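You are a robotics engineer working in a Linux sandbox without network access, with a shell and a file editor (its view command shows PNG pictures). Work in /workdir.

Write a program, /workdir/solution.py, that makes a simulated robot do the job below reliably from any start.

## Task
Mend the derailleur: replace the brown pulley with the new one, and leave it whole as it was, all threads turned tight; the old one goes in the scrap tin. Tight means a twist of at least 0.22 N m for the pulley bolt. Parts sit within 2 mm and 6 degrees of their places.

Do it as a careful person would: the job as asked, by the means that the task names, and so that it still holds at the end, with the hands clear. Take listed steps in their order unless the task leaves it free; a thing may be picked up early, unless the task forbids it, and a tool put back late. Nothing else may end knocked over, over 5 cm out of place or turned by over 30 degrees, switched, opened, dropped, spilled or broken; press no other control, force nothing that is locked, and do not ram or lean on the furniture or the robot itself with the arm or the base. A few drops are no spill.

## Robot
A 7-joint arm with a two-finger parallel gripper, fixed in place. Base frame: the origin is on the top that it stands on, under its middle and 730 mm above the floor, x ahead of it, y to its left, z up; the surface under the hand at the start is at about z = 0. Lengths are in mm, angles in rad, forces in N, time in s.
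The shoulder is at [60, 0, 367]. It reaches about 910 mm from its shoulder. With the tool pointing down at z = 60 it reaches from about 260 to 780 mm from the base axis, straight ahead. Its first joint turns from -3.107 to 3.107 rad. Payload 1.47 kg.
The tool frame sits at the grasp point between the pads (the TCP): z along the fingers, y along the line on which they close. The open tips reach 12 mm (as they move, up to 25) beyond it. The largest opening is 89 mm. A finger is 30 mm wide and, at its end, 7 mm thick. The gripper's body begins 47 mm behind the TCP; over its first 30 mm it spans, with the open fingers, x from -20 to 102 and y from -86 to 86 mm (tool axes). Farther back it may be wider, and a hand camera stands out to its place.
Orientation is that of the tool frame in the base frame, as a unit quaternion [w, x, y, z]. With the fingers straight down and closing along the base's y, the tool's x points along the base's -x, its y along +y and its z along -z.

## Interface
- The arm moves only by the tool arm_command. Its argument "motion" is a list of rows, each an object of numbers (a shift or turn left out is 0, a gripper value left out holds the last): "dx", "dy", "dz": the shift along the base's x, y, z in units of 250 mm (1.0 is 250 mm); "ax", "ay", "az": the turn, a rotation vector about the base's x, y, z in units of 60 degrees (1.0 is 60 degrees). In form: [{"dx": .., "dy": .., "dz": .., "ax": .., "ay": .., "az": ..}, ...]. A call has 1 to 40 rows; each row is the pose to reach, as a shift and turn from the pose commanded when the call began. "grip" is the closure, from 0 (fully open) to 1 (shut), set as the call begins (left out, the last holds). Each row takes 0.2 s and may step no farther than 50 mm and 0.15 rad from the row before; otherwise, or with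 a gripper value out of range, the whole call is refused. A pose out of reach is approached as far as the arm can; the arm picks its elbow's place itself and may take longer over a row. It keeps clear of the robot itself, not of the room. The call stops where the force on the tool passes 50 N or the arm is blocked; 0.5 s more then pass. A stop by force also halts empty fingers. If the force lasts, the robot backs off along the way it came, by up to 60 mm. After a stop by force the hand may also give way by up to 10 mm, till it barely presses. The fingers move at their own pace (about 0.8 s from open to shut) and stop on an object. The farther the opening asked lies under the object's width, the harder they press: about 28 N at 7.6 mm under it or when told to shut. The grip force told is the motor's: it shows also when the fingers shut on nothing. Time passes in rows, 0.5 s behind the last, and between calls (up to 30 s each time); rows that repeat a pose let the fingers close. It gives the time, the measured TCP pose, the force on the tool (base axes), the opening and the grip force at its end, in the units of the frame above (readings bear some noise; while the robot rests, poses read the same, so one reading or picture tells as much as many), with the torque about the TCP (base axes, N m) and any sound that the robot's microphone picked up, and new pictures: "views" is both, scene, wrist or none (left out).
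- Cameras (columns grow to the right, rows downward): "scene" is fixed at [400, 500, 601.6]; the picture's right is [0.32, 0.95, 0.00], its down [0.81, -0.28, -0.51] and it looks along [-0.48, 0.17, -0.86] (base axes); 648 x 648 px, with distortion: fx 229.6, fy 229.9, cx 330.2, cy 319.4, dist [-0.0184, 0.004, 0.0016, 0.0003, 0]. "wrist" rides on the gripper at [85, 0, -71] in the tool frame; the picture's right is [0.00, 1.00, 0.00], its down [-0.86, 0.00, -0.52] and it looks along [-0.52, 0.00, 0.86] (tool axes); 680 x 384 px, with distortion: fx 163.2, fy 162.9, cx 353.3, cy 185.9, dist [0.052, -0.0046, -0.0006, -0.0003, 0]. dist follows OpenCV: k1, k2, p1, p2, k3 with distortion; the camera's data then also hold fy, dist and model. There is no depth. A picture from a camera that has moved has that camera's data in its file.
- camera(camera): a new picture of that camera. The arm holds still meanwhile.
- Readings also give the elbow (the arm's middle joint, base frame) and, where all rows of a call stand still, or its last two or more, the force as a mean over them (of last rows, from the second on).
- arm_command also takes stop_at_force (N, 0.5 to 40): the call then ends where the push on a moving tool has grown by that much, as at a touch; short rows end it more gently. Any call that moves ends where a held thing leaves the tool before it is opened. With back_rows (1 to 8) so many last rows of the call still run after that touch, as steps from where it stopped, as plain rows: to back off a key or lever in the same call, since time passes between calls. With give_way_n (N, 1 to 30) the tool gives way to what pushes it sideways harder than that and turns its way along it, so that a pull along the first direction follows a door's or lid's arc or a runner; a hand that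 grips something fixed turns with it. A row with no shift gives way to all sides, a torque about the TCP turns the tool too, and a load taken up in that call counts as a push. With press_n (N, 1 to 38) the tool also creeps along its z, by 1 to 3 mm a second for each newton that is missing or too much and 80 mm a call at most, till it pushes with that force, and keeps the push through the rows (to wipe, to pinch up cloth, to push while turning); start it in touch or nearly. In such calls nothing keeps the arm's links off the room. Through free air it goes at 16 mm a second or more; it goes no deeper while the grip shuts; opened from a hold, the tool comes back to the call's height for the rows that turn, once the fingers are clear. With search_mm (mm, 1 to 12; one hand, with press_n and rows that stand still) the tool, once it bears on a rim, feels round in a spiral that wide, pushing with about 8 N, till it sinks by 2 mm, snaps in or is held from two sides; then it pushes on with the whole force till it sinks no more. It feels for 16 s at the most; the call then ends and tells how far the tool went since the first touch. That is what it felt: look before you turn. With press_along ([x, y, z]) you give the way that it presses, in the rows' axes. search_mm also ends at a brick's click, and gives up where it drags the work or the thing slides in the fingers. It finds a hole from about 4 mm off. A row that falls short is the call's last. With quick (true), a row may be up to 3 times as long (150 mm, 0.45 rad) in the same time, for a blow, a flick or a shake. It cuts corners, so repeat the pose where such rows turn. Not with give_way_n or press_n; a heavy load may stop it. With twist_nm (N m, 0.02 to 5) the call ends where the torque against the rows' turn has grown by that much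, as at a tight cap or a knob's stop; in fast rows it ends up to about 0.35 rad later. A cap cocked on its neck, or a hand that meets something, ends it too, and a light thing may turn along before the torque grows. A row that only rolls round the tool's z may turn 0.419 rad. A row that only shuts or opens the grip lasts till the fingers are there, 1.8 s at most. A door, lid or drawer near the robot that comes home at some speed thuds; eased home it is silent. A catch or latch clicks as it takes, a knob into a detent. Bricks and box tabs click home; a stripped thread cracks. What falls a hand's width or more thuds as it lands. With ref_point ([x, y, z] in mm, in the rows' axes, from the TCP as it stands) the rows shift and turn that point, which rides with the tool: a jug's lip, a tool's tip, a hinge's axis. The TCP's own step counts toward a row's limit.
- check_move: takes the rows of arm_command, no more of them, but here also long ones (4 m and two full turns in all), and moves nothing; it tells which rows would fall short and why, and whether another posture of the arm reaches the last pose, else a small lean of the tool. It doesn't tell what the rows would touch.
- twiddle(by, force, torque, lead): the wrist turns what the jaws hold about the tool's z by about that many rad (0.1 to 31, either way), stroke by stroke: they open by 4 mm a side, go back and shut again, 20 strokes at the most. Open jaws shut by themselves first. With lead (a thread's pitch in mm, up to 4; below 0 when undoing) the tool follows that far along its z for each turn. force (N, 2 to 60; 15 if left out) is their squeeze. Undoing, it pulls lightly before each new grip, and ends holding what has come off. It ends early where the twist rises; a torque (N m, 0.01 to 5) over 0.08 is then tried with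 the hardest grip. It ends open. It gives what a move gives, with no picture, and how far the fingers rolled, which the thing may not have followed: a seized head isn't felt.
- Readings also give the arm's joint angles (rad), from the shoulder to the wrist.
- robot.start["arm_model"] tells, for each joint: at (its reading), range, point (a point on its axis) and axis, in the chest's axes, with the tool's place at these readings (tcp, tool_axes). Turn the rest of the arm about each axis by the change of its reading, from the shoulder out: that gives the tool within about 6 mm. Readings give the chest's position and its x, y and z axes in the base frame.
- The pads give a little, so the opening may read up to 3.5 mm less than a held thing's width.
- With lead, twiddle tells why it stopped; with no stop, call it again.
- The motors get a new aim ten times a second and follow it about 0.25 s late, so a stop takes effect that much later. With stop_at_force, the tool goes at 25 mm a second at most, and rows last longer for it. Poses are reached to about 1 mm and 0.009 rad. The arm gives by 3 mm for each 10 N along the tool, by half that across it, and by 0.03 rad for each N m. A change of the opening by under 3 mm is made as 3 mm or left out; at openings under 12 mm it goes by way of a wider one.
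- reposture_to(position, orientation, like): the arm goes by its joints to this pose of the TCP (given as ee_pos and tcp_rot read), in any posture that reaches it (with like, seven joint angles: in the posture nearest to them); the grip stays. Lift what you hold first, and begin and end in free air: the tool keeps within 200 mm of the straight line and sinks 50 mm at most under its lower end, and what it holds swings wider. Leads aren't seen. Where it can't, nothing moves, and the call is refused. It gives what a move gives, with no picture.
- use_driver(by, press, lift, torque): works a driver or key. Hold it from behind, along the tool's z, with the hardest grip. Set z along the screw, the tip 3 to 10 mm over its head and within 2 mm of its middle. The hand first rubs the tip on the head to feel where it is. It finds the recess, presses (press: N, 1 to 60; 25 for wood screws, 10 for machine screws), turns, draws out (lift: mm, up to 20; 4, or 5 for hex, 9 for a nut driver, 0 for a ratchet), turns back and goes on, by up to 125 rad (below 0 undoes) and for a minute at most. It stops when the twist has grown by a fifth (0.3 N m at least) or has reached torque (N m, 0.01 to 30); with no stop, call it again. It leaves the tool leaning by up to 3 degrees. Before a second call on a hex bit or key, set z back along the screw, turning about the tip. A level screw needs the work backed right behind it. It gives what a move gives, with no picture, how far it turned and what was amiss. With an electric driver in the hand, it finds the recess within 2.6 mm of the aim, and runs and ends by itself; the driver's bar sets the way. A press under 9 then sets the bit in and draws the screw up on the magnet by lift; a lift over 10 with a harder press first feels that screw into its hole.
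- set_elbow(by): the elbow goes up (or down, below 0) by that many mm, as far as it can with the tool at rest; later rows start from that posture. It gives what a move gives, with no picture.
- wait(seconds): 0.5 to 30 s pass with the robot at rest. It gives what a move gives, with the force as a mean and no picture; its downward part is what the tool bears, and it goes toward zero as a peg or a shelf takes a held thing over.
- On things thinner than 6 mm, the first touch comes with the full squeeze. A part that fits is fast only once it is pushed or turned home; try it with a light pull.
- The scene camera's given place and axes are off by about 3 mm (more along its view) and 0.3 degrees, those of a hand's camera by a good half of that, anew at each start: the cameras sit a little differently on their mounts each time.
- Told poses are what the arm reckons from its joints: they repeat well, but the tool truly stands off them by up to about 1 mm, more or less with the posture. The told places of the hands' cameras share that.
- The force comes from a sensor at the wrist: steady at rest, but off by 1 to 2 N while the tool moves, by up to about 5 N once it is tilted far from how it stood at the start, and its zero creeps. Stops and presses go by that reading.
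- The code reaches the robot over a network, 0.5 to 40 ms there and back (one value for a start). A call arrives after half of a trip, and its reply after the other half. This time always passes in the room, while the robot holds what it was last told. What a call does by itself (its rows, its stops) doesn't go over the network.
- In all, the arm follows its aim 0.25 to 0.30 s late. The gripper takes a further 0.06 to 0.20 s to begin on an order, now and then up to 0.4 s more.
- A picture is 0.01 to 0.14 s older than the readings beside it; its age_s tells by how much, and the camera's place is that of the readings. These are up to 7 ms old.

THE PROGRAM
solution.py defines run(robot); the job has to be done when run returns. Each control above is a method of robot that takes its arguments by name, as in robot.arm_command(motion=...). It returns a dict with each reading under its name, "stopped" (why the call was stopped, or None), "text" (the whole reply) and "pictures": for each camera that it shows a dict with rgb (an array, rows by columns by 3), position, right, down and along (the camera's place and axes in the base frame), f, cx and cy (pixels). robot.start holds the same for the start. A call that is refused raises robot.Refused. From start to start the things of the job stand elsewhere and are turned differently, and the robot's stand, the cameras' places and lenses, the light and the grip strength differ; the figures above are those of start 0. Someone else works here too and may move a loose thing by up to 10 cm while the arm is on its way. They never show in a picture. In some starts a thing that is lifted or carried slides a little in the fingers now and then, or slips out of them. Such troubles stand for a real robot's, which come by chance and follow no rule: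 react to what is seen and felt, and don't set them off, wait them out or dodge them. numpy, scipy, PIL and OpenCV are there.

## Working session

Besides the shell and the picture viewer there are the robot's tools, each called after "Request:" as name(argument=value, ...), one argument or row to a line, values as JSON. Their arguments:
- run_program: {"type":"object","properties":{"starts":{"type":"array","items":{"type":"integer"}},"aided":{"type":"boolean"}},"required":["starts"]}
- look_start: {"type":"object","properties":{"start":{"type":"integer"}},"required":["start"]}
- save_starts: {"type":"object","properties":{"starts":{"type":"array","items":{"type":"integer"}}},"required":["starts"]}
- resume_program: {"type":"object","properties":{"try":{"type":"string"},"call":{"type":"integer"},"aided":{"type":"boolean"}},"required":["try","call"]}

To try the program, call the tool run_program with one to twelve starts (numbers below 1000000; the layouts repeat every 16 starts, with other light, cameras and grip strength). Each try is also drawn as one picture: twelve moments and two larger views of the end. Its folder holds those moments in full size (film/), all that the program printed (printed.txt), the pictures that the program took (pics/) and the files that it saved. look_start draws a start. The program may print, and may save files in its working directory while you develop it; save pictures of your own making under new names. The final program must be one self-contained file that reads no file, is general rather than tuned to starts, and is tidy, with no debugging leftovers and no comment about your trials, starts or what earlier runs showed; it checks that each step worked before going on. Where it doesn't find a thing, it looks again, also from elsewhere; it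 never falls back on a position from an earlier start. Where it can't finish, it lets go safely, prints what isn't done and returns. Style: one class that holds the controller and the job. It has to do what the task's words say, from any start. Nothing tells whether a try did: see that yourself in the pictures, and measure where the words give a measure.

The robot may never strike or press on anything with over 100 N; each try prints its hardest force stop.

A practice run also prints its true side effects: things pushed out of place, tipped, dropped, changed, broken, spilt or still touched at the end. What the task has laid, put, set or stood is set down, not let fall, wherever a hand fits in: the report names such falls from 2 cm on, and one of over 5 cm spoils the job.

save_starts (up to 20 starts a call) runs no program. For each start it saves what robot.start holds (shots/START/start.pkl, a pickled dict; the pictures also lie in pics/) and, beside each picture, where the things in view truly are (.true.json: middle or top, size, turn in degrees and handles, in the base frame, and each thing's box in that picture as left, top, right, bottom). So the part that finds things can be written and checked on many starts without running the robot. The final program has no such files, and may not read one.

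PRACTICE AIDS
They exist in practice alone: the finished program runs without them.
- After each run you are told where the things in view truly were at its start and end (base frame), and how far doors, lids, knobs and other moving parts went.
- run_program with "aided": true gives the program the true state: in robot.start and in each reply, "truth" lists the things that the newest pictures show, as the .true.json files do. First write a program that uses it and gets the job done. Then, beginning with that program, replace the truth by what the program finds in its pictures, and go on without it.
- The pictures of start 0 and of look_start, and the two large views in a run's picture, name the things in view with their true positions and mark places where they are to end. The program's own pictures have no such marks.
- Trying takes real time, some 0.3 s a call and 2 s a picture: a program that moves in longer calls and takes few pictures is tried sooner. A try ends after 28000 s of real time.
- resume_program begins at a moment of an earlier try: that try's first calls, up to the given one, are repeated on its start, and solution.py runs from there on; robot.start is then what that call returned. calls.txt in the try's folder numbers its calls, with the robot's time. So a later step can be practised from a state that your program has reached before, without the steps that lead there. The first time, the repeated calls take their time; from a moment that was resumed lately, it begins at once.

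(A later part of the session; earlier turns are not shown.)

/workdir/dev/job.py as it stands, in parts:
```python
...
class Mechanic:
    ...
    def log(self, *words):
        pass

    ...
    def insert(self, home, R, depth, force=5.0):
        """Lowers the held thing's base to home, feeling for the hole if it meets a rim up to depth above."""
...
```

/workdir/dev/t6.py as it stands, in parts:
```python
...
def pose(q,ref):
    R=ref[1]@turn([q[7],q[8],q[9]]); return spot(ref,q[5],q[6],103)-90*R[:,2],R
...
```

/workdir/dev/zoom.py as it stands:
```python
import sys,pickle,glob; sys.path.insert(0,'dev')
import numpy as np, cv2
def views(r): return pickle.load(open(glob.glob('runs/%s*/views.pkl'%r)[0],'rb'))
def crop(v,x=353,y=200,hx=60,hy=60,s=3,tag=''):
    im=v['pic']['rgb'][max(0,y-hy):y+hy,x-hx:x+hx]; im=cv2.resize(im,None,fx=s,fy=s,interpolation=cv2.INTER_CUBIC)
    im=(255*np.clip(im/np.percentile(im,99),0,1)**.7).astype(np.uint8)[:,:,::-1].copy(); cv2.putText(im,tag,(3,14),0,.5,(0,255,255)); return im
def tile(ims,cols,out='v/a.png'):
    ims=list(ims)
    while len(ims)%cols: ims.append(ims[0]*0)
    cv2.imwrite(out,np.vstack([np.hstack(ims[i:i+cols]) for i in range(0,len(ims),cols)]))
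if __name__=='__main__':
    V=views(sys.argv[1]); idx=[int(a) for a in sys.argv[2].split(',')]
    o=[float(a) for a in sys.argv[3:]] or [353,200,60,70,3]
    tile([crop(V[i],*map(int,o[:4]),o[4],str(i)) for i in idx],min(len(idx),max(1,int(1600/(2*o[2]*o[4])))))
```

Request:
run_program(
  starts=[32,35,36,38,39,41,43,44,46,47,48,49],
  aided=true,
)

```text
start 32: the program ran to its end; ended at 556 s after 238 calls; force stops 0; side effects: none; picture: runs/017_start32/film.png
truly, at the start (base frame, mm): black pulley middle [232.0, 489.0, 68.0], turned 135.0 degrees; new pulley middle [159.0, 704.0, 23.0], turned 135.0 degrees; cage plate middle [208.0, 513.0, 77.0], turned 135.0 degrees; pulley bolt middle [232.0, 489.0, 70.0], turned 135.0 degrees; brown pulley middle [184.0, 537.0, 68.0], turned 135.0 degrees; scrap tin top [421.0, 414.0, 13.0], turned 135.0 degrees; scrap tin middle [421.0, 414.0, 21.0], turned 135.0 degrees; derailleur leaflet middle [153.0, 257.0, 133.0], turned 133.0 degrees; clamped derailleur middle [214.0, 483.0, 38.0], turned 135.0 degrees; repair board middle [237.0, 541.0, 22.0], turned 135.0 degrees
truly, at the end (base frame, mm): black pulley middle [227.0, 489.0, 68.0], turned 145.0 degrees; new pulley middle [159.0, 704.0, 23.0], turned 135.0 degrees; cage plate middle [202.0, 512.0, 77.0], turned 137.0 degrees; pulley bolt middle [227.0, 489.0, 71.0], turned -107.0 degrees; pulley bolt middle [177.0, 535.0, 74.0], turned 100.0 degrees; brown pulley middle [177.0, 535.0, 68.0], turned 149.0 degrees; scrap tin top [421.0, 414.0, 13.0], turned 135.0 degrees; clamped derailleur middle [209.0, 482.0, 38.0], turned 137.0 degrees; repair board middle [237.0, 541.0, 22.0], turned 135.0 degrees; tee handle hex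 key middle [46.0, 634.0, 58.0], turned 135.0 degrees; derailleur leaflet middle [153.0, 257.0, 133.0], turned 133.0 degrees; scrap tin middle [421.0, 414.0, 21.0], turned 135.0 degrees
Not done: bolt to rack does not work

start 35: the program ran to its end; ended at 673 s after 240 calls; force stops 0; side effects: none; picture: runs/017_start35/film.png
truly, at the start (base frame, mm): black pulley middle [268.0, 524.0, 68.0], turned 135.0 degrees; new pulley middle [194.0, 739.0, 23.0], turned 135.0 degrees; cage plate middle [244.0, 548.0, 77.0], turned 135.0 degrees; brown pulley middle [220.0, 572.0, 68.0], turned 135.0 degrees; scrap tin top [456.0, 449.0, 13.0], turned 135.0 degrees; scrap tin middle [456.0, 449.0, 21.0], turned 135.0 degrees; derailleur leaflet middle [135.0, 270.0, 133.0], turned 130.0 degrees
truly, at the end (base frame, mm): black pulley middle [266.0, 526.0, 68.0], turned 136.0 degrees; new pulley middle [194.0, 739.0, 23.0], turned 135.0 degrees; cage plate middle [242.0, 550.0, 77.0], turned 136.0 degrees; pulley bolt middle [266.0, 526.0, 71.0], turned -103.0 degrees; pulley bolt middle [189.0, 615.0, 12.0], turned -127.0 degrees; brown pulley middle [217.0, 573.0, 68.0], turned 129.0 degrees; scrap tin top [456.0, 449.0, 13.0], turned 135.0 degrees; clamped derailleur middle [247.0, 520.0, 38.0], turned 136.0 degrees; repair board middle [272.0, 576.0, 22.0], turned 135.0 degrees; tee handle hex key middle [79.0, 667.0, 58.0], turned 135.0 degrees; scrap tin middle [456.0, 449.0, 21.0], turned 135.0 degrees; derailleur leaflet middle [135.0, 270.0, 133.0], turned 130.0 degrees
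Not done: bolt to rack does not work

start 36: the program ran to its end; ended at 292 s after 91 calls; force stops 0; side effects: none; picture: runs/017_start36/film.png
truly, at the start (base frame, mm): black pulley middle [303.0, 489.0, 68.0], turned 135.0 degrees; new pulley middle [230.0, 704.0, 23.0], turned 135.0 degrees; cage plate middle [279.0, 513.0, 77.0], turned 135.0 degrees; pulley bolt middle [303.0, 489.0, 70.0], turned 135.0 degrees; brown pulley middle [255.0, 537.0, 68.0], turned 135.0 degrees; scrap tin top [491.0, 414.0, 13.0], turned 135.0 degrees; scrap tin middle [491.0, 414.0, 21.0], turned 135.0 degrees; derailleur leaflet middle [172.0, 238.0, 133.0], turned 144.0 degrees; clamped derailleur middle [284.0, 483.0, 38.0], turned 135.0 degrees
truly, at the end (base frame, mm): black pulley middle [302.0, 489.0, 68.0], turned 135.0 degrees; new pulley middle [230.0, 704.0, 23.0], turned 135.0 degrees; cage plate middle [279.0, 513.0, 80.0], turned 135.0 degrees; pulley bolt middle [303.0, 489.0, 71.0], turned -110.0 degrees; pulley bolt middle [250.0, 532.0, 82.0], turned -63.0 degrees; brown pulley middle [254.0, 537.0, 68.0], turned 122.0 degrees; scrap tin top [491.0, 414.0, 13.0], turned 135.0 degrees; tee handle hex key middle [117.0, 634.0, 58.0], turned 135.0 degrees; repair board middle [307.0, 541.0, 22.0], turned 135.0 degrees; clamped derailleur middle [284.0, 483.0, 38.0], turned 135.0 degrees; derailleur leaflet middle [172.0, 238.0, 133.0], turned 144.0 degrees; scrap tin middle [491.0, 414.0, 21.0], turned 135.0 degrees
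Not done: a bolt is not in its hole

start 38: the program ran to its end; ended at 631 s after 239 calls; force stops 0; side effects: none; picture: runs/017_start38/film.png
truly, at the start (base frame, mm): black pulley middle [268.0, 524.0, 68.0], turned 135.0 degrees; new pulley middle [194.0, 739.0, 23.0], turned 135.0 degrees; cage plate middle [244.0, 548.0, 77.0], turned 135.0 degrees; pulley bolt middle [268.0, 524.0, 70.0], turned 135.0 degrees; pulley bolt middle [220.0, 572.0, 70.0], turned 135.0 degrees; brown pulley middle [220.0, 572.0, 68.0], turned 135.0 degrees; scrap tin top [456.0, 449.0, 13.0], turned 135.0 degrees; derailleur leaflet middle [158.0, 258.0, 133.0], turned 140.0 degrees; clamped derailleur middle [249.0, 518.0, 38.0], turned 135.0 degrees; scrap tin middle [456.0, 449.0, 21.0], turned 135.0 degrees; repair board middle [272.0, 576.0, 22.0], turned 135.0 degrees
truly, at the end (base frame, mm): black pulley middle [262.0, 525.0, 68.0], turned 138.0 degrees; new pulley middle [194.0, 739.0, 23.0], turned 135.0 degrees; cage plate middle [237.0, 547.0, 77.0], turned 138.0 degrees; pulley bolt middle [262.0, 525.0, 71.0], turned -107.0 degrees; pulley bolt middle [211.0, 570.0, 74.0], turned -104.0 degrees; brown pulley middle [211.0, 570.0, 68.0], turned 138.0 degrees; scrap tin top [456.0, 449.0, 13.0], turned 135.0 degrees; clamped derailleur middle [243.0, 518.0, 38.0], turned 138.0 degrees; repair board middle [272.0, 576.0, 22.0], turned 135.0 degrees; tee handle hex key middle [82.0, 669.0, 58.0], turned 135.0 degrees; scrap tin middle [456.0, 449.0, 21.0], turned 135.0 degrees; derailleur leaflet middle [158.0, 258.0, 133.0], turned 140.0 degrees
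Not done: bolt to rack does not work

start 39: the program ran to its end; ended at 1485 s after 612 calls; force stops 0; side effects: none; picture: runs/017_start39/film.png
truly, at the start (base frame, mm): black pulley middle [339.0, 453.0, 68.0], turned 135.0 degrees; new pulley middle [265.0, 668.0, 23.0], turned 135.0 degrees; cage plate middle [314.0, 477.0, 77.0], turned 135.0 degrees; brown pulley middle [290.0, 501.0, 68.0], turned 135.0 degrees; scrap tin top [527.0, 379.0, 13.0], turned 135.0 degrees; tee handle hex key middle [153.0, 599.0, 58.0], turned 135.0 degrees; derailleur leaflet middle [178.0, 226.0, 133.0], turned 141.0 degrees
truly, at the end (base frame, mm): black pulley middle [340.0, 457.0, 68.0], turned 138.0 degrees; new pulley middle [293.0, 506.0, 68.0], turned 137.0 degrees; cage plate middle [316.0, 482.0, 77.0], turned 134.0 degrees; pulley bolt middle [340.0, 458.0, 72.0], turned -85.0 degrees; pulley bolt middle [293.0, 506.0, 70.0], turned 129.0 degrees; brown pulley middle [522.0, 374.0, 17.0], turned 53.0 degrees; scrap tin top [527.0, 379.0, 13.0], turned 135.0 degrees; derailleur leaflet middle [178.0, 226.0, 133.0], turned 141.0 degrees; clamped derailleur middle [321.0, 452.0, 38.0], turned 134.0 degrees; repair board middle [343.0, 506.0, 22.0], turned 135.0 degrees; scrap tin middle [527.0, 379.0, 21.0], turned 135.0 degrees; tee handle hex key middle [166.0, 563.0, 17.0], turned 105.0 degrees
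Not done: not to be seen: key

start 41: the program ran to its end; ended at 825 s after 240 calls; force stops 0; side effects: none; picture: runs/017_start41/film.png
truly, at the start (base frame, mm): black pulley middle [339.0, 453.0, 68.0], turned 135.0 degrees; new pulley middle [265.0, 668.0, 23.0], turned 135.0 degrees; cage plate middle [314.0, 477.0, 77.0], turned 135.0 degrees; pulley bolt middle [339.0, 453.0, 70.0], turned 135.0 degrees; pulley bolt middle [290.0, 501.0, 70.0], turned 135.0 degrees; brown pulley middle [290.0, 501.0, 68.0], turned 135.0 degrees; scrap tin top [527.0, 379.0, 13.0], turned 135.0 degrees; derailleur leaflet middle [230.0, 222.0, 133.0], turned 137.0 degrees; scrap tin middle [527.0, 379.0, 21.0], turned 135.0 degrees; clamped derailleur middle [320.0, 447.0, 38.0], turned 135.0 degrees; repair board middle [343.0, 506.0, 22.0], turned 135.0 degrees
truly, at the end (base frame, mm): black pulley middle [336.0, 453.0, 68.0], turned 136.0 degrees; new pulley middle [265.0, 668.0, 23.0], turned 135.0 degrees; cage plate middle [312.0, 477.0, 78.0], turned 135.0 degrees; pulley bolt middle [335.0, 454.0, 71.0], turned -108.0 degrees; pulley bolt middle [288.0, 497.0, 80.0], turned 113.0 degrees; brown pulley middle [286.0, 501.0, 68.0], turned 125.0 degrees; scrap tin top [527.0, 378.0, 13.0], turned 135.0 degrees; clamped derailleur middle [317.0, 447.0, 38.0], turned 137.0 degrees; repair board middle [343.0, 506.0, 22.0], turned 135.0 degrees; tee handle hex key middle [152.0, 599.0, 58.0], turned 135.0 degrees; derailleur leaflet middle [230.0, 222.0, 133.0], turned 137.0 degrees; scrap tin middle [527.0, 378.0, 21.0], turned 135.0 degrees
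Not done: bolt to rack does not work

start 43: the program ran to its end; ended at 616 s after 248 calls; force stops 0; side effects: none; picture: runs/017_start43/film.png
truly, at the start (base frame, mm): black pulley middle [339.0, 453.0, 68.0], turned 135.0 degrees; new pulley middle [265.0, 668.0, 23.0], turned 135.0 degrees; cage plate middle [314.0, 477.0, 77.0], turned 135.0 degrees; brown pulley middle [290.0, 501.0, 68.0], turned 135.0 degrees; scrap tin top [527.0, 379.0, 13.0], turned 135.0 degrees; tee handle hex key middle [153.0, 598.0, 58.0], turned 135.0 degrees; derailleur leaflet middle [188.0, 190.0, 133.0], turned 129.0 degrees; clamped derailleur middle [320.0, 447.0, 38.0], turned 135.0 degrees; linen napkin middle [-403.0, 590.0, 131.0], its own corners [[-407.0, 358.0, 132.0], [-190.0, 570.0, 134.0], [-394.0, 799.0, 131.0], [-613.0, 587.0, 131.0]], 100% lying open
truly, at the end (base frame, mm): black pulley middle [335.0, 457.0, 68.0], turned 124.0 degrees; new pulley middle [265.0, 668.0, 23.0], turned 135.0 degrees; cage plate middle [311.0, 481.0, 77.0], turned 136.0 degrees; pulley bolt middle [336.0, 457.0, 71.0], turned -108.0 degrees; pulley bolt middle [290.0, 511.0, 77.0], turned -162.0 degrees; brown pulley middle [287.0, 505.0, 68.0], turned 123.0 degrees; scrap tin top [527.0, 379.0, 13.0], turned 135.0 degrees; clamped derailleur middle [317.0, 451.0, 38.0], turned 136.0 degrees; repair board middle [343.0, 506.0, 22.0], turned 135.0 degrees; tee handle hex key middle [150.0, 597.0, 58.0], turned 135.0 degrees; scrap tin middle [527.0, 379.0, 21.0], turned 135.0 degrees; derailleur leaflet middle [188.0, 190.0, 133.0], turned 129.0 degrees
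Not done: bolt to rack does not work

start 44: the program ran to its end; ended at 749 s after 240 calls; force stops 0; side effects: none; picture: runs/017_start44/film.png
truly, at the start (base frame, mm): black pulley middle [268.0, 524.0, 68.0], turned 135.0 degrees; new pulley middle [194.0, 739.0, 23.0], turned 135.0 degrees; cage plate middle [244.0, 548.0, 77.0], turned 135.0 degrees; brown pulley middle [220.0, 572.0, 68.0], turned 135.0 degrees; scrap tin top [456.0, 449.0, 13.0], turned 135.0 degrees; tee handle hex key middle [82.0, 669.0, 58.0], turned 135.0 degrees; derailleur leaflet middle [132.0, 258.0, 133.0], turned 141.0 degrees; clamped derailleur middle [249.0, 518.0, 38.0], turned 135.0 degrees; repair board middle [272.0, 576.0, 22.0], turned 135.0 degrees
truly, at the end (base frame, mm): black pulley middle [267.0, 525.0, 68.0], turned 137.0 degrees; new pulley middle [194.0, 739.0, 23.0], turned 135.0 degrees; cage plate middle [242.0, 548.0, 77.0], turned 136.0 degrees; pulley bolt middle [266.0, 525.0, 71.0], turned -109.0 degrees; pulley bolt middle [217.0, 572.0, 74.0], turned 130.0 degrees; brown pulley middle [217.0, 572.0, 68.0], turned 134.0 degrees; scrap tin top [456.0, 449.0, 13.0], turned 135.0 degrees; clamped derailleur middle [248.0, 519.0, 38.0], turned 136.0 degrees; repair board middle [272.0, 576.0, 22.0], turned 135.0 degrees; tee handle hex key middle [81.0, 666.0, 58.0], turned 137.0 degrees; scrap tin middle [456.0, 449.0, 21.0], turned 135.0 degrees; derailleur leaflet middle [132.0, 258.0, 133.0], turned 141.0 degrees
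Not done: bolt to rack does not work

start 46: the program ran to its end; ended at 291 s after 91 calls; force stops 0; side effects: wm bolt1 does not stay where it was left; picture: runs/017_start46/film.png
truly, at the start (base frame, mm): black pulley middle [268.0, 524.0, 68.0], turned 135.0 degrees; new pulley middle [194.0, 739.0, 23.0], turned 135.0 degrees; cage plate middle [244.0, 548.0, 77.0], turned 135.0 degrees; brown pulley middle [220.0, 572.0, 68.0], turned 135.0 degrees; scrap tin top [456.0, 449.0, 13.0], turned 135.0 degrees; scrap tin middle [456.0, 449.0, 21.0], turned 135.0 degrees; derailleur leaflet middle [155.0, 269.0, 133.0], turned 145.0 degrees; clamped derailleur middle [249.0, 518.0, 38.0], turned 135.0 degrees
truly, at the end (base frame, mm): black pulley middle [266.0, 524.0, 68.0], turned 135.0 degrees; new pulley middle [194.0, 739.0, 23.0], turned 135.0 degrees; cage plate middle [242.0, 549.0, 79.0], turned 134.0 degrees; pulley bolt middle [266.0, 524.0, 71.0], turned -108.0 degrees; pulley bolt middle [224.0, 573.0, 82.0], turned -103.0 degrees; brown pulley middle [217.0, 571.0, 68.0], turned 145.0 degrees; scrap tin top [456.0, 449.0, 13.0], turned 135.0 degrees; tee handle hex key middle [81.0, 667.0, 58.0], turned 135.0 degrees; repair board middle [272.0, 576.0, 22.0], turned 135.0 degrees; clamped derailleur middle [248.0, 518.0, 38.0], turned 136.0 degrees; derailleur leaflet middle [155.0, 269.0, 133.0], turned 145.0 degrees; scrap tin middle [456.0, 449.0, 21.0], turned 135.0 degrees
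Not done: a bolt is not in its hole

start 47: the program ran to its end; ended at 1121 s after 357 calls; force stops 0; side effects: none; picture: runs/017_start47/film.png
truly, at the start (base frame, mm): black pulley middle [268.0, 524.0, 68.0], turned 135.0 degrees; new pulley middle [194.0, 739.0, 23.0], turned 135.0 degrees; cage plate middle [244.0, 548.0, 77.0], turned 135.0 degrees; brown pulley middle [220.0, 572.0, 68.0], turned 135.0 degrees; scrap tin top [456.0, 449.0, 13.0], turned 135.0 degrees; scrap tin middle [456.0, 449.0, 21.0], turned 135.0 degrees; derailleur leaflet middle [164.0, 283.0, 133.0], turned 136.0 degrees; clamped derailleur middle [249.0, 518.0, 38.0], turned 135.0 degrees; repair board middle [272.0, 576.0, 22.0], turned 135.0 degrees
truly, at the end (base frame, mm): black pulley middle [267.0, 526.0, 68.0], turned 141.0 degrees; new pulley middle [194.0, 739.0, 23.0], turned 135.0 degrees; cage plate middle [242.0, 550.0, 77.0], turned 135.0 degrees; pulley bolt middle [267.0, 526.0, 74.0], turned -32.0 degrees; brown pulley middle [218.0, 574.0, 68.0], turned 128.0 degrees; scrap tin top [456.0, 449.0, 13.0], turned 135.0 degrees; clamped derailleur middle [248.0, 520.0, 38.0], turned 135.0 degrees; repair board middle [272.0, 576.0, 22.0], turned 135.0 degrees; scrap tin middle [456.0, 449.0, 21.0], turned 135.0 degrees; tee handle hex key middle [81.0, 668.0, 58.0], turned 135.0 degrees; derailleur leaflet middle [164.0, 283.0, 133.0], turned 136.0 degrees
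Not done: bolt to rack does not work

start 48: the program ran to its end; ended at 341 s after 119 calls; force stops 0; side effects: none; picture: runs/017_start48/film.png
truly, at the start (base frame, mm): black pulley middle [232.0, 489.0, 68.0], turned 135.0 degrees; new pulley middle [159.0, 704.0, 23.0], turned 135.0 degrees; cage plate middle [208.0, 513.0, 77.0], turned 135.0 degrees; brown pulley middle [184.0, 537.0, 68.0], turned 135.0 degrees; scrap tin top [421.0, 414.0, 13.0], turned 135.0 degrees; tee handle hex key middle [47.0, 634.0, 58.0], turned 135.0 degrees; derailleur leaflet middle [153.0, 257.0, 133.0], turned 133.0 degrees; clamped derailleur middle [214.0, 483.0, 38.0], turned 135.0 degrees; repair board middle [237.0, 541.0, 22.0], turned 135.0 degrees
truly, at the end (base frame, mm): black pulley middle [232.0, 490.0, 68.0], turned 135.0 degrees; new pulley middle [159.0, 704.0, 23.0], turned 135.0 degrees; cage plate middle [208.0, 514.0, 77.0], turned 136.0 degrees; pulley bolt middle [232.0, 490.0, 71.0], turned -109.0 degrees; pulley bolt middle [118.0, 483.0, 12.0], turned -102.0 degrees; brown pulley middle [184.0, 538.0, 68.0], turned 135.0 degrees; scrap tin top [421.0, 414.0, 13.0], turned 135.0 degrees; tee handle hex key middle [44.0, 632.0, 58.0], turned 135.0 degrees; repair board middle [237.0, 541.0, 22.0], turned 135.0 degrees; clamped derailleur middle [213.0, 484.0, 38.0], turned 135.0 degrees; derailleur leaflet middle [153.0, 257.0, 133.0], turned 133.0 degrees; scrap tin middle [421.0, 414.0, 21.0], turned 135.0 degrees
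Not done: a bolt is not in its hole

start 49: the program ran to its end; ended at 1042 s after 382 calls; force stops 0; side effects: none; picture: runs/017_start49/film.png
truly, at the start (base frame, mm): black pulley middle [339.0, 453.0, 68.0], turned 135.0 degrees; new pulley middle [265.0, 668.0, 23.0], turned 135.0 degrees; cage plate middle [314.0, 477.0, 77.0], turned 135.0 degrees; brown pulley middle [290.0, 501.0, 68.0], turned 135.0 degrees; scrap tin top [527.0, 379.0, 13.0], turned 135.0 degrees; tee handle hex key middle [153.0, 599.0, 58.0], turned 135.0 degrees; derailleur leaflet middle [217.0, 242.0, 133.0], turned 135.0 degrees; clamped derailleur middle [320.0, 447.0, 38.0], turned 135.0 degrees; repair board middle [343.0, 506.0, 22.0], turned 135.0 degrees
truly, at the end (base frame, mm): black pulley middle [333.0, 454.0, 68.0], turned 134.0 degrees; new pulley middle [265.0, 668.0, 23.0], turned 135.0 degrees; cage plate middle [311.0, 480.0, 78.0], turned 132.0 degrees; pulley bolt middle [333.0, 454.0, 74.0], turned 61.0 degrees; pulley bolt middle [386.0, 605.0, 19.0], turned 110.0 degrees; brown pulley middle [283.0, 500.0, 68.0], turned 118.0 degrees; scrap tin top [527.0, 379.0, 13.0], turned 135.0 degrees; clamped derailleur middle [315.0, 447.0, 38.0], turned 138.0 degrees; repair board middle [343.0, 506.0, 22.0], turned 135.0 degrees; tee handle hex key middle [150.0, 596.0, 58.0], turned 135.0 degrees; derailleur leaflet middle [217.0, 242.0, 133.0], turned 135.0 degrees; scrap tin middle [527.0, 379.0, 21.0], turned 135.0 degrees
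Not done: bolt to rack does not work
```

```bash
cd /workdir; cat > dev/lg.sh <<'E'
# usage: lg.sh RUN [fromstep] ; compact log
cut -c1-${W:-190} runs/$1/log.txt | awk -v s="STEP ${2:-1} " 'index($0,s){p=1} p' | grep -v "match stand\|survey\|match block\|match key\|match cage\|match rack" | awk '/inspect key/{a=$1; getline; sub(/.*hold key/,""); print a, "key", $0; next}{print}' | sed 's/the commanded pose.*//'
E
W=260 sh dev/lg.sh 017_start44 | head -70
```

```text
18/5 === STEP 1 loosen [1.00] t 30.20
23/7 key lean [0.03 0.03 1.00] [83.0 670.5 94.5]
26/7 grasp key [0.19 -0.32 0.04] [0.19 -0.32 0.04] 15.50 [-0.20 -0.10 0.10] 28.40
26/7    hold key [0.53 0.06 84.0] [0.02 0.11 -0.02]
30/8 key  [-0.34 0.54 84.8] [-0.32 -0.50 -0.02]
30/8 bolt height 1 0.81 1.00 61.18
33/9 key  [-0.34 0.53 84.3] [-0.32 -0.50 -0.02]
34/9 key on [219.9 572.5 0.00] [219.9 572.6 84.7]
35/9 drive 75.20 0.84 the twist has grown [218.6 572.6 76.8] [-0.06 -0.01 0.07] [0.70 1.15 -0.00]
36/9 drive 87.80 -1.97  [220.2 571.2 77.4] [0.23 -0.09 0.00] [-1.66 -0.43 0.00]
39/9 === STEP 2 loosen [-1.00] t 90.60
41/10 key  [0.54 0.53 83.6] [-0.31 0.11 -0.02]
41/10 bolt height -1 0.80 1.00 61.14
44/11 key  [0.54 0.53 83.4] [-0.31 0.11 -0.02]
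45/11 key on [267.9 524.6 0.00] [268.0 524.2 85.0]
46/11 drive 117.30 0.07 the twist has grown [268.2 523.6 77.7] [-0.04 -0.06 0.13] [0.47 -1.05 -0.00]
47/11 drive 130.00 -1.97  [267.5 524.7 77.8] [0.10 -0.06 -0.01] [-0.27 1.31 0.01]
50/11 === STEP 3 return_key [] t 132.80
52/12 key  [-0.69 0.53 84.2] [-0.31 -0.76 -0.02]
55/13 key  [-0.69 0.53 84.0] [-0.31 -0.76 -0.02]
56/13 land key [0.21 -0.07 34.0] [-0.01 -0.02 -0.21]
57/13    STOP arm_command stopped in row 3: the force on the tool changed by as much as was aske [80.8 668.8 127.9] [0.00 -0.80 0.30] 15.50
58/13 pressed [-0.39 0.73 30.9] [-0.60 -2.40 4.20]
59/13    STOP arm_command stopped in row 6: it sank and bears again, or is held from two sides [81.9 665.5 97.1] [0.20 -0.50 0.60] 15.50
59/13 searched [0.41 -2.87 0.10] [0.20 -0.50 0.60] stopped in row 6: it sank and bears again, or is held from two sides; 
62/13 === STEP 4 spin_bolt [1.00 -1.00] t 158.00
64/14 bolt height 1 0.84 1.00 61.59
71/15 grasp bolt [-0.24 0.10 0.58] [-0.34 0.00 0.28] 7.00 [0.20 -0.10 -0.30] 27.90
71/15    hold bolt [0.16 0.21 40.2] [0.04 -0.11 0.08]
72/15 twiddle 236.80 None [-0.74 0.30 103.3] 13.30 -16.232
strokes: 6
73/15 twiddle 279.60 it has come off its thread and is still held [-0.34 -0.80 109.9] 7.00 -9.599
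strokes: 4
stopped: it has come off its thread and is still held
77/15 === STEP 5 bolt_to_rack [1.00] t 283.30
81/17 bolt height 1 0.81 0.70 64.28
86/17 grasp bolt [0.36 -0.11 0.24] [-0.24 0.29 0.04] 8.10 [-1.40 0.80 -0.90] 28.00
86/17    hold bolt [-1.39 0.53 37.3] [-0.23 -6.05 0.12]
87/17    STOP arm_command stopped in row 2: the force on the tool changed by as much as was aske [218.3 570.5 101.3] [-0.50 0.40 -0.70] 8.10
92/18 bolt height 1 0.82 0.75 64.39
99/19 grasp bolt [-0.17 0.45 0.58] [-0.47 0.05 0.08] 7.00 [0.70 -0.80 -0.90] 28.10
99/19    hold bolt [0.30 0.37 40.0] [0.00 0.00 -0.01]
100/19 twiddle 351.40 it has come off its thread and is still held [-1.47 -0.55 109.8] 8.50 -7.871
strokes: 6
stopped: it has come off its thread and is still held
104/19 RETRY bolt_to_rack
108/21 bolt height 1 0.79 0.80 64.50
113/21 grasp bolt [0.70 -0.83 -0.46] [-0.80 0.07 -0.46] 8.10 [-0.90 1.00 -0.70] 27.90
113/21    hold bolt [-0.59 0.69 36.8] [-0.11 -5.75 0.27]
114/21    STOP arm_command stopped in row 2: the force on the tool changed by as much as was aske [217.9 570.5 101.0] [-0.90 1.10 -0.80] 8.10
119/22 bolt height 1 0.83 0.65 63.96
126/23 grasp bolt [0.39 -0.43 -0.99] [-0.31 0.27 0.11] 8.10 [-0.30 1.20 -0.60] 28.20
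126/23    hold bolt [-0.07 0.45 40.0] [-0.06 -0.15 0.03]
127/23 twiddle 452.30 None [-0.51 -0.53 105.4] 13.70 -16.232
strokes: 6
128/23 twiddle 521.70 None [-0.51 0.17 104.8] 13.70 -9.704
strokes: 5
132/23 RETRY bolt_to_rack
136/25 bolt height 1 0.81 0.70 63.36
141/25 grasp bolt [-0.44 -0.28 -0.16] [-0.94 0.22 -0.06] 8.10 [-1.00 1.50 -0.50] 28.40
141/25    hold bolt [-0.75 0.76 37.2] [0.09 -5.92 0.10]
142/25    STOP arm_command stopped in row 2: the force on the tool changed by as much as was aske [217.2 570.3 101.1] [-1.40 1.00 -0.50] 8.10
147/26 bolt height 1 0.82 0.75 63.48
154/27 grasp bolt [-0.37 -0.19 -0.11] [-0.77 0.31 -0.11] 8.10 [-0.40 1.10 -0.60] 27.80
154/27    hold bolt [0.37 0.87 39.8] [-0.15 0.06 0.14]
155/27 twiddle 564.40 it has come off its thread and is still held [-1.57 0.91 109.1] 7.00 -3.665
strokes: 2
stopped: it has come off its thread and is still held
159/27 RETRY bolt_to_rack
163/29 bolt height 1 0.81 0.80 63.55
```

```bash
cd /workdir; grep -h "twiddle" runs/017_*/log.txt | cut -c1-210 | sed 's/\[\[1.*//' | awk 'NR%3==0' | head -40; grep -h " drive \| twist " runs/017_*/log.txt | cut -c1-150
```

```text
99/19 twiddle 298.80 it has come off its thread and is still held [0.11 -1.24 107.5] 8.00 -3.84
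180/31 twiddle 448.30 it has come off its thread and is still held [-0.45 0.54 110.2] 7.20 -8.029
83/17 twiddle 256.60 None [-0.26 -0.51 104.4] 13.60 -16.406
112/21 twiddle 468.10 it has come off its thread and is still held [-0.14 -0.96 110.7] 7.10 -10.996
193/33 twiddle 615.90 it has come off its thread and is still held [1.42 0.71 107.9] 8.10 -3.665
71/15 twiddle 227.30 None [-0.48 -0.58 103.9] 13.20 -16.232
126/23 twiddle 353.50 it has come off its thread and is still held [0.32 0.38 109.2] 7.20 -3.665
207/35 twiddle 545.70 None [-0.75 -0.79 105.8] 13.50 -10.577
71/15 twiddle 217.80 None [-0.81 -0.29 104.3] 13.30 -16.232
126/23 twiddle 342.30 it has come off its thread and is still held [-0.05 0.64 108.9] 8.50 -3.665
188/32 twiddle 531.60 it has come off its thread and is still held [0.44 0.28 107.0] 8.10 -3.665
265/44 twiddle 673.60 it has come off its thread and is still held [0.46 1.61 106.3] 8.10 -3.665
71/15 twiddle 222.60 None [-0.32 -0.11 104.0] 13.30 -16.232
126/23 twiddle 356.20 it has come off its thread and is still held [-0.82 0.39 108.6] 7.00 -3.665
181/31 twiddle 615.40 None [0.08 0.81 105.3] 14.80 -16.232
236/39 twiddle 821.00 it has come off its thread and is still held [0.60 -1.19 117.6] 7.00 -3.665
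109/21 twiddle 367.00 it has come off its thread and is still held [-0.04 -0.57 108.5] 8.10 -3.665
190/33 twiddle 495.10 it has come off its thread and is still held [0.93 0.32 109.4] 7.30 -3.665
72/15 twiddle 236.80 None [-0.74 0.30 103.3] 13.30 -16.232
127/23 twiddle 452.30 None [-0.51 -0.53 105.4] 13.70 -16.232
182/31 twiddle 636.60 it has come off its thread and is still held [-0.65 0.51 110.2] 8.50 -7.871
71/15 twiddle 224.40 None [-0.45 0.26 103.2] 13.70 -16.406
72/15 twiddle 268.10 it has come off its thread and is still held [-0.22 -0.05 111.1] 7.10 -9.599
127/23 twiddle 499.20 None [0.61 1.13 105.7] 14.50 -16.406
189/32 twiddle 679.90 None [0.34 0.33 104.9] 13.20 -16.232
244/40 twiddle 808.40 it has come off its thread and is still held [0.25 1.82 106.2] 8.00 -3.665
325/52 twiddle 968.30 it has come off its thread and is still held [0.63 0.37 110.4] 8.00 -7.871
72/15 twiddle 235.40 None [-0.19 0.47 103.8] 13.20 -16.406
71/15 twiddle 221.20 None [0.07 0.27 103.5] 13.30 -16.232
126/23 twiddle 384.20 it turns too hard, or the strokes slip, at about 0.11 N m [0.51 0.76 105.3] 14.00 -9.093
214/36 twiddle 629.40 None [-0.68 0.01 103.4] 13.30 -16.057
243/40 twiddle 834.70 it turns too hard, or the strokes slip, at about 0.15 N m [-0.10 0.08 105.0] 14.00 -5.393
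324/52 twiddle 957.40 it has come off its thread and is still held [-0.04 -0.44 109.3] 7.90 -3.491
35/9 drive 70.70 0.00 the twist has grown [184.9 536.2 77.8] [0.07 -0.08 0.23] [-0.22 -0.43 -0.00]
36/9 drive 83.40 -1.99  [184.1 536.9 78.1] [0.12 0.01 0.00] [-0.24 -0.08 -0.00]
46/11 drive 111.50 0.00 the twist has grown [232.9 488.6 77.7] [0.06 -0.04 0.15] [0.33 -0.62 -0.00]
47/11 drive 124.20 -1.97  [232.1 488.7 78.1] [0.13 -0.03 -0.01] [0.20 0.55 -0.00]
35/9 drive 75.00 0.00 the twist has grown [219.7 573.4 77.2] [-0.01 -0.02 0.15] [-0.22 0.29 0.00]
36/9 drive 87.60 -1.97  [219.3 571.7 77.4] [-0.04 0.00 -0.01] [-0.16 -0.32 -0.00]
47/11 drive 117.80 0.07 the twist has grown [268.3 525.7 77.2] [-0.05 -0.02 0.18] [0.91 -0.18 0.00]
48/11 drive 126.10 -0.05 the grip bears no more twist [268.0 525.7 77.2] [-0.01 0.01 -0.01] [0.94 -0.26 0.00]
58/13 drive 147.60 0.07 the twist has grown [267.5 525.3 77.1] [0.01 0.02 0.00] [0.57 -1.10 0.01]
59/13 drive 162.60 -1.99  [267.4 524.2 77.7] [0.12 -0.07 -0.01] [0.65 0.52 0.00]
35/9 drive 74.40 0.00 the twist has grown [255.3 537.6 76.9] [0.02 -0.03 0.22] [0.51 -0.08 0.00]
36/9 drive 87.00 -1.97  [254.5 535.3 77.6] [0.15 0.07 0.00] [-0.84 0.59 0.00]
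46/11 drive 120.20 0.07 the twist has grown [303.8 488.8 76.8] [-0.03 -0.03 0.11] [-0.65 0.25 -0.00]
47/11 drive 132.80 -1.97  [303.2 488.6 77.5] [-0.01 0.00 -0.01] [-0.88 -0.19 -0.00]
35/9 drive 74.90 0.00 the twist has grown [218.9 571.3 77.9] [-0.01 0.02 0.20] [-0.50 0.44 0.00]
36/9 drive 87.50 -1.97  [220.3 571.5 78.1] [0.02 0.09 0.00] [-0.86 -1.03 -0.01]
46/11 drive 121.00 0.00 the twist has grown [267.5 523.6 78.1] [-0.02 -0.01 0.14] [-0.62 0.04 0.00]
47/11 drive 133.60 -1.99  [267.5 523.7 78.3] [-0.03 0.01 0.01] [0.52 -0.42 0.00]
35/9 drive 71.10 0.09 the twist has grown [289.9 500.3 76.2] [-0.03 -0.04 0.18] [-0.73 1.09 -0.00]
36/9 drive 83.60 -1.97  [291.3 501.9 76.5] [0.04 -0.06 -0.01] [-0.46 -0.74 -0.00]
46/11 drive 114.70 0.00 the twist has grown [338.7 453.7 76.1] [-0.04 -0.08 0.20] [-0.00 -0.36 -0.00]
47/11 drive 127.20 -1.97  [338.2 453.3 76.5] [0.06 -0.16 0.01] [-0.37 0.63 0.00]
495/81 drive 1097.70 0.00 the bit has found no recess [294.8 510.0 80.2] [0.05 -0.09 -0.02] [1.53 -0.44 0.01]
505/83 drive 1142.40 4.55 the twist has grown [291.6 506.8 80.6] [0.03 -0.12 -0.03] [0.76 0.44 0.00]
521/83 twist 18.00 -0.03 0.44 [-0.16 -0.06 0.44] [292.2 507.9 80.7]
533/85 drive 1233.60 6.47  [340.0 458.1 88.1] [0.04 -0.05 -0.03] [0.41 0.01 0.00]
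544/87 drive 1296.20 5.24  [340.0 455.6 81.6] [0.02 -0.10 -0.04] [0.86 0.13 0.00]
35/9 drive 77.30 0.31 the twist has grown [290.4 499.9 76.0] [-0.03 0.05 0.16] [-0.93 -0.51 -0.00]
36/9 drive 89.80 -1.97  [292.5 501.7 76.4] [0.21 0.01 -0.02] [-0.20 -0.43 0.00]
46/11 drive 119.20 0.00 the twist has grown [339.9 452.3 76.7] [-0.04 0.00 0.16] [-0.44 -0.87 -0.00]
47/11 drive 131.80 -1.97  [339.9 454.1 77.1] [0.12 0.00 -0.02] [0.37 0.18 -0.00]
35/9 drive 71.80 0.00 the twist has grown [292.4 500.3 78.7] [-0.10 0.00 0.19] [0.43 -0.94 -0.00]
36/9 drive 84.50 -1.97  [290.6 501.6 79.3] [0.01 -0.07 0.01] [0.62 1.07 -0.00]
46/11 drive 151.80 10.02  [346.0 451.2 80.5] [-0.02 0.00 0.00] [-1.05 0.08 0.00]
56/13 drive 174.30 0.00 the twist has grown [339.1 452.8 76.6] [0.02 -0.07 0.19] [-0.22 -0.80 -0.00]
57/13 drive 186.90 -1.97  [338.9 452.1 76.9] [0.10 -0.07 0.00] [0.55 0.61 -0.00]
35/9 drive 75.20 0.84 the twist has grown [218.6 572.6 76.8] [-0.06 -0.01 0.07] [0.70 1.15 -0.00]
36/9 drive 87.80 -1.97  [220.2 571.2 77.4] [0.23 -0.09 0.00] [-1.66 -0.43 0.00]
46/11 drive 117.30 0.07 the twist has grown [268.2 523.6 77.7] [-0.04 -0.06 0.13] [0.47 -1.05 -0.00]
47/11 drive 130.00 -1.97  [267.5 524.7 77.8] [0.10 -0.06 -0.01] [-0.27 1.31 0.01]
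35/9 drive 74.70 0.00 the twist has grown [221.0 572.1 77.2] [0.12 -0.08 0.16] [0.43 -0.94 -0.00]
36/9 drive 87.40 -1.97  [219.1 571.2 77.3] [0.06 0.07 0.00] [-0.00 1.51 0.01]
46/11 drive 119.70 0.07 the twist has grown [267.5 523.8 76.2] [0.03 0.05 0.18] [-0.47 -0.02 -0.00]
47/11 drive 132.20 -1.99  [268.0 522.3 76.5] [0.19 -0.02 0.00] [0.40 -0.61 -0.00]
35/9 drive 76.20 0.00 the twist has grown [219.3 571.5 79.2] [-0.03 -0.03 0.21] [-0.29 -0.22 -0.00]
36/9 drive 88.80 -1.97  [219.7 573.6 80.1] [-0.01 0.05 0.00] [0.50 -0.54 0.00]
46/11 drive 121.50 0.00 the twist has grown [267.3 524.6 81.8] [-0.05 0.11 0.09] [0.11 -0.33 -0.00]
47/11 drive 134.10 -1.99  [267.3 524.8 83.1] [-0.01 0.07 0.00] [0.29 0.42 -0.00]
35/9 drive 75.90 0.07 the twist has grown [185.0 536.0 76.9] [-0.04 -0.04 0.12] [-0.47 -0.60 -0.00]
36/9 drive 88.40 -1.99  [184.4 537.0 77.7] [0.16 -0.10 -0.01] [0.27 -0.95 -0.00]
46/11 drive 117.10 0.07 the twist has grown [232.2 488.9 77.6] [0.01 -0.03 0.11] [0.40 0.25 0.00]
47/11 drive 129.70 -1.99  [232.5 487.9 77.9] [0.15 -0.11 0.00] [-1.47 0.22 -0.00]
35/9 drive 76.20 0.07 the twist has grown [290.2 501.1 78.2] [-0.03 0.00 0.22] [-0.22 0.05 -0.00]
36/9 drive 88.80 -1.99  [291.2 501.5 78.7] [0.13 -0.06 -0.01] [0.02 -0.16 0.00]
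46/11 drive 116.60 0.07 the twist has grown [339.2 453.2 78.0] [0.02 -0.01 0.19] [0.14 -0.44 -0.00]
47/11 drive 129.30 -1.97  [338.5 453.2 78.5] [0.03 -0.17 -0.01] [-0.13 0.71 0.00]
```

```bash
cd /workdir; for s in 36 46 48; do echo == $s; W=200 sh dev/lg.sh 017_start$s 4 | grep -v "^strokes\|^stopped" | head -22; done; python3 - <<'E'
import sys; sys.path.insert(0,'dev')
from zoom import *
ims=[]
for r,i in (('017_start36',-1),('017_start46',-1),('017_start48',17),('017_start41',-1),('017_start43',-1),('017_start44',17)):
    V=views(r); ims.append(crop(V[i],353,165,60,50,4,r[-2:]+':%d'%i))
tile(ims,3)
E
```

```text
== 36
61/13 === STEP 4 spin_bolt [1.00 -1.00] t 149.50
63/14 bolt height 1 0.83 1.00 61.54
70/15 grasp bolt [0.01 -0.05 -0.66] [0.31 -0.25 -0.66] 7.10 [1.60 -0.70 0.10] 27.60
70/15    hold bolt [0.07 -0.44 39.3] [0.06 0.15 0.18]
71/15 twiddle 223.90 None [-0.09 -0.35 103.2] 13.20 -16.232
72/15 twiddle 266.60 it has come off its thread and is still held [-0.29 -0.35 108.8] 7.10 -9.425
76/15 === STEP 5 bolt_to_rack [1.00] t 270.30
80/17 bolt height 1 0.75 0.80 64.30
85/17 grasp bolt [-0.19 -0.28 -0.23] [-0.39 -0.08 -0.33] 8.00 [-0.40 0.40 -0.10] 27.90
85/17    hold bolt [0.18 0.29 36.6] [-0.12 -0.92 -0.08]
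86/17    STOP arm_command stopped in row 2: the force on the tool changed by as much as was aske [254.0 535.9 101.2] [-2.40 -0.80 -0.10] 8.00
91/18 bolt height 1 0.20 0.50 63.78
== 46
61/13 === STEP 4 spin_bolt [1.00 -1.00] t 149.70
63/14 bolt height 1 0.85 1.00 61.30
70/15 grasp bolt [-0.05 0.16 -0.13] [0.15 -0.14 -0.13] 7.20 [0.20 -1.10 1.10] 25.90
70/15    hold bolt [-0.11 -0.16 39.8] [-0.06 -0.15 -0.00]
71/15 twiddle 224.40 None [-0.45 0.26 103.2] 13.70 -16.406
72/15 twiddle 267.00 it has come off its thread and is still held [-0.25 -0.84 109.5] 7.20 -9.425
76/15 === STEP 5 bolt_to_rack [1.00] t 270.50
80/17 bolt height 1 0.81 0.90 63.55
85/17 grasp bolt [0.72 -0.24 0.14] [0.52 0.06 0.24] 8.00 [-0.30 -0.20 0.90] 25.30
85/17    hold bolt [-1.65 -0.28 37.4] [-0.07 -5.85 -0.11]
86/17    STOP arm_command stopped in row 2: the force on the tool changed by as much as was aske [219.1 570.5 102.5] [-1.30 -0.60 1.00] 8.00
91/18 bolt height 1 0.18 0.60 64.15
== 48
62/13 === STEP 4 spin_bolt [1.00 -1.00] t 154.50
64/14 bolt height 1 0.84 1.00 61.48
71/15 grasp bolt [-0.09 0.17 0.39] [0.21 -0.13 0.29] 7.20 [0.40 -1.10 0.60] 27.40
71/15    hold bolt [0.01 -0.39 40.2] [0.21 0.09 -0.05]
72/15 twiddle 235.40 None [-0.19 0.47 103.8] 13.20 -16.406
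73/15 twiddle 277.60 it has come off its thread and is still held [-0.29 -0.33 110.3] 7.20 -9.425
77/15 === STEP 5 bolt_to_rack [1.00] t 281.40
81/17 bolt height 1 0.80 0.95 63.11
86/17 grasp bolt [-0.11 -0.82 -0.03] [-0.41 -0.52 0.37] 8.00 [-0.70 0.20 0.10] 27.20
86/17    hold bolt [0.66 -0.08 37.3] [0.00 0.00 -0.10]
87/17    STOP arm_command stopped in row 2: the force on the tool changed by as much as was aske [182.7 535.9 101.9] [-2.70 -1.30 0.30] 8.00
92/18 bolt height 1 0.81 0.60 63.34
99/19 grasp bolt [0.25 0.34 0.13] [0.25 0.44 0.33] 7.20 [-0.20 -0.20 0.40] 27.60
99/19    hold bolt [-0.44 0.24 40.3] [-0.15 0.06 -0.03]
100/19 twiddle 317.70 it has come off its thread and is still held [0.15 -0.36 108.7] 7.20 -3.84
104/19 RETRY bolt_to_rack
108/21 bolt height 1 0.79 0.80 63.44
113/21 grasp bolt [0.18 0.13 -0.33] [-0.12 0.33 -0.43] 8.00 [-0.90 0.30 0.00] 27.70
113/21    hold bolt [-0.15 0.32 36.5] [0.00 0.00 0.07]
114/21    STOP arm_command stopped in row 2: the force on the tool changed by as much as was aske [181.8 535.5 101.2] [-2.40 -1.30 0.10] 8.00
119/22 bolt height 1 0.39 0.50 61.83
```

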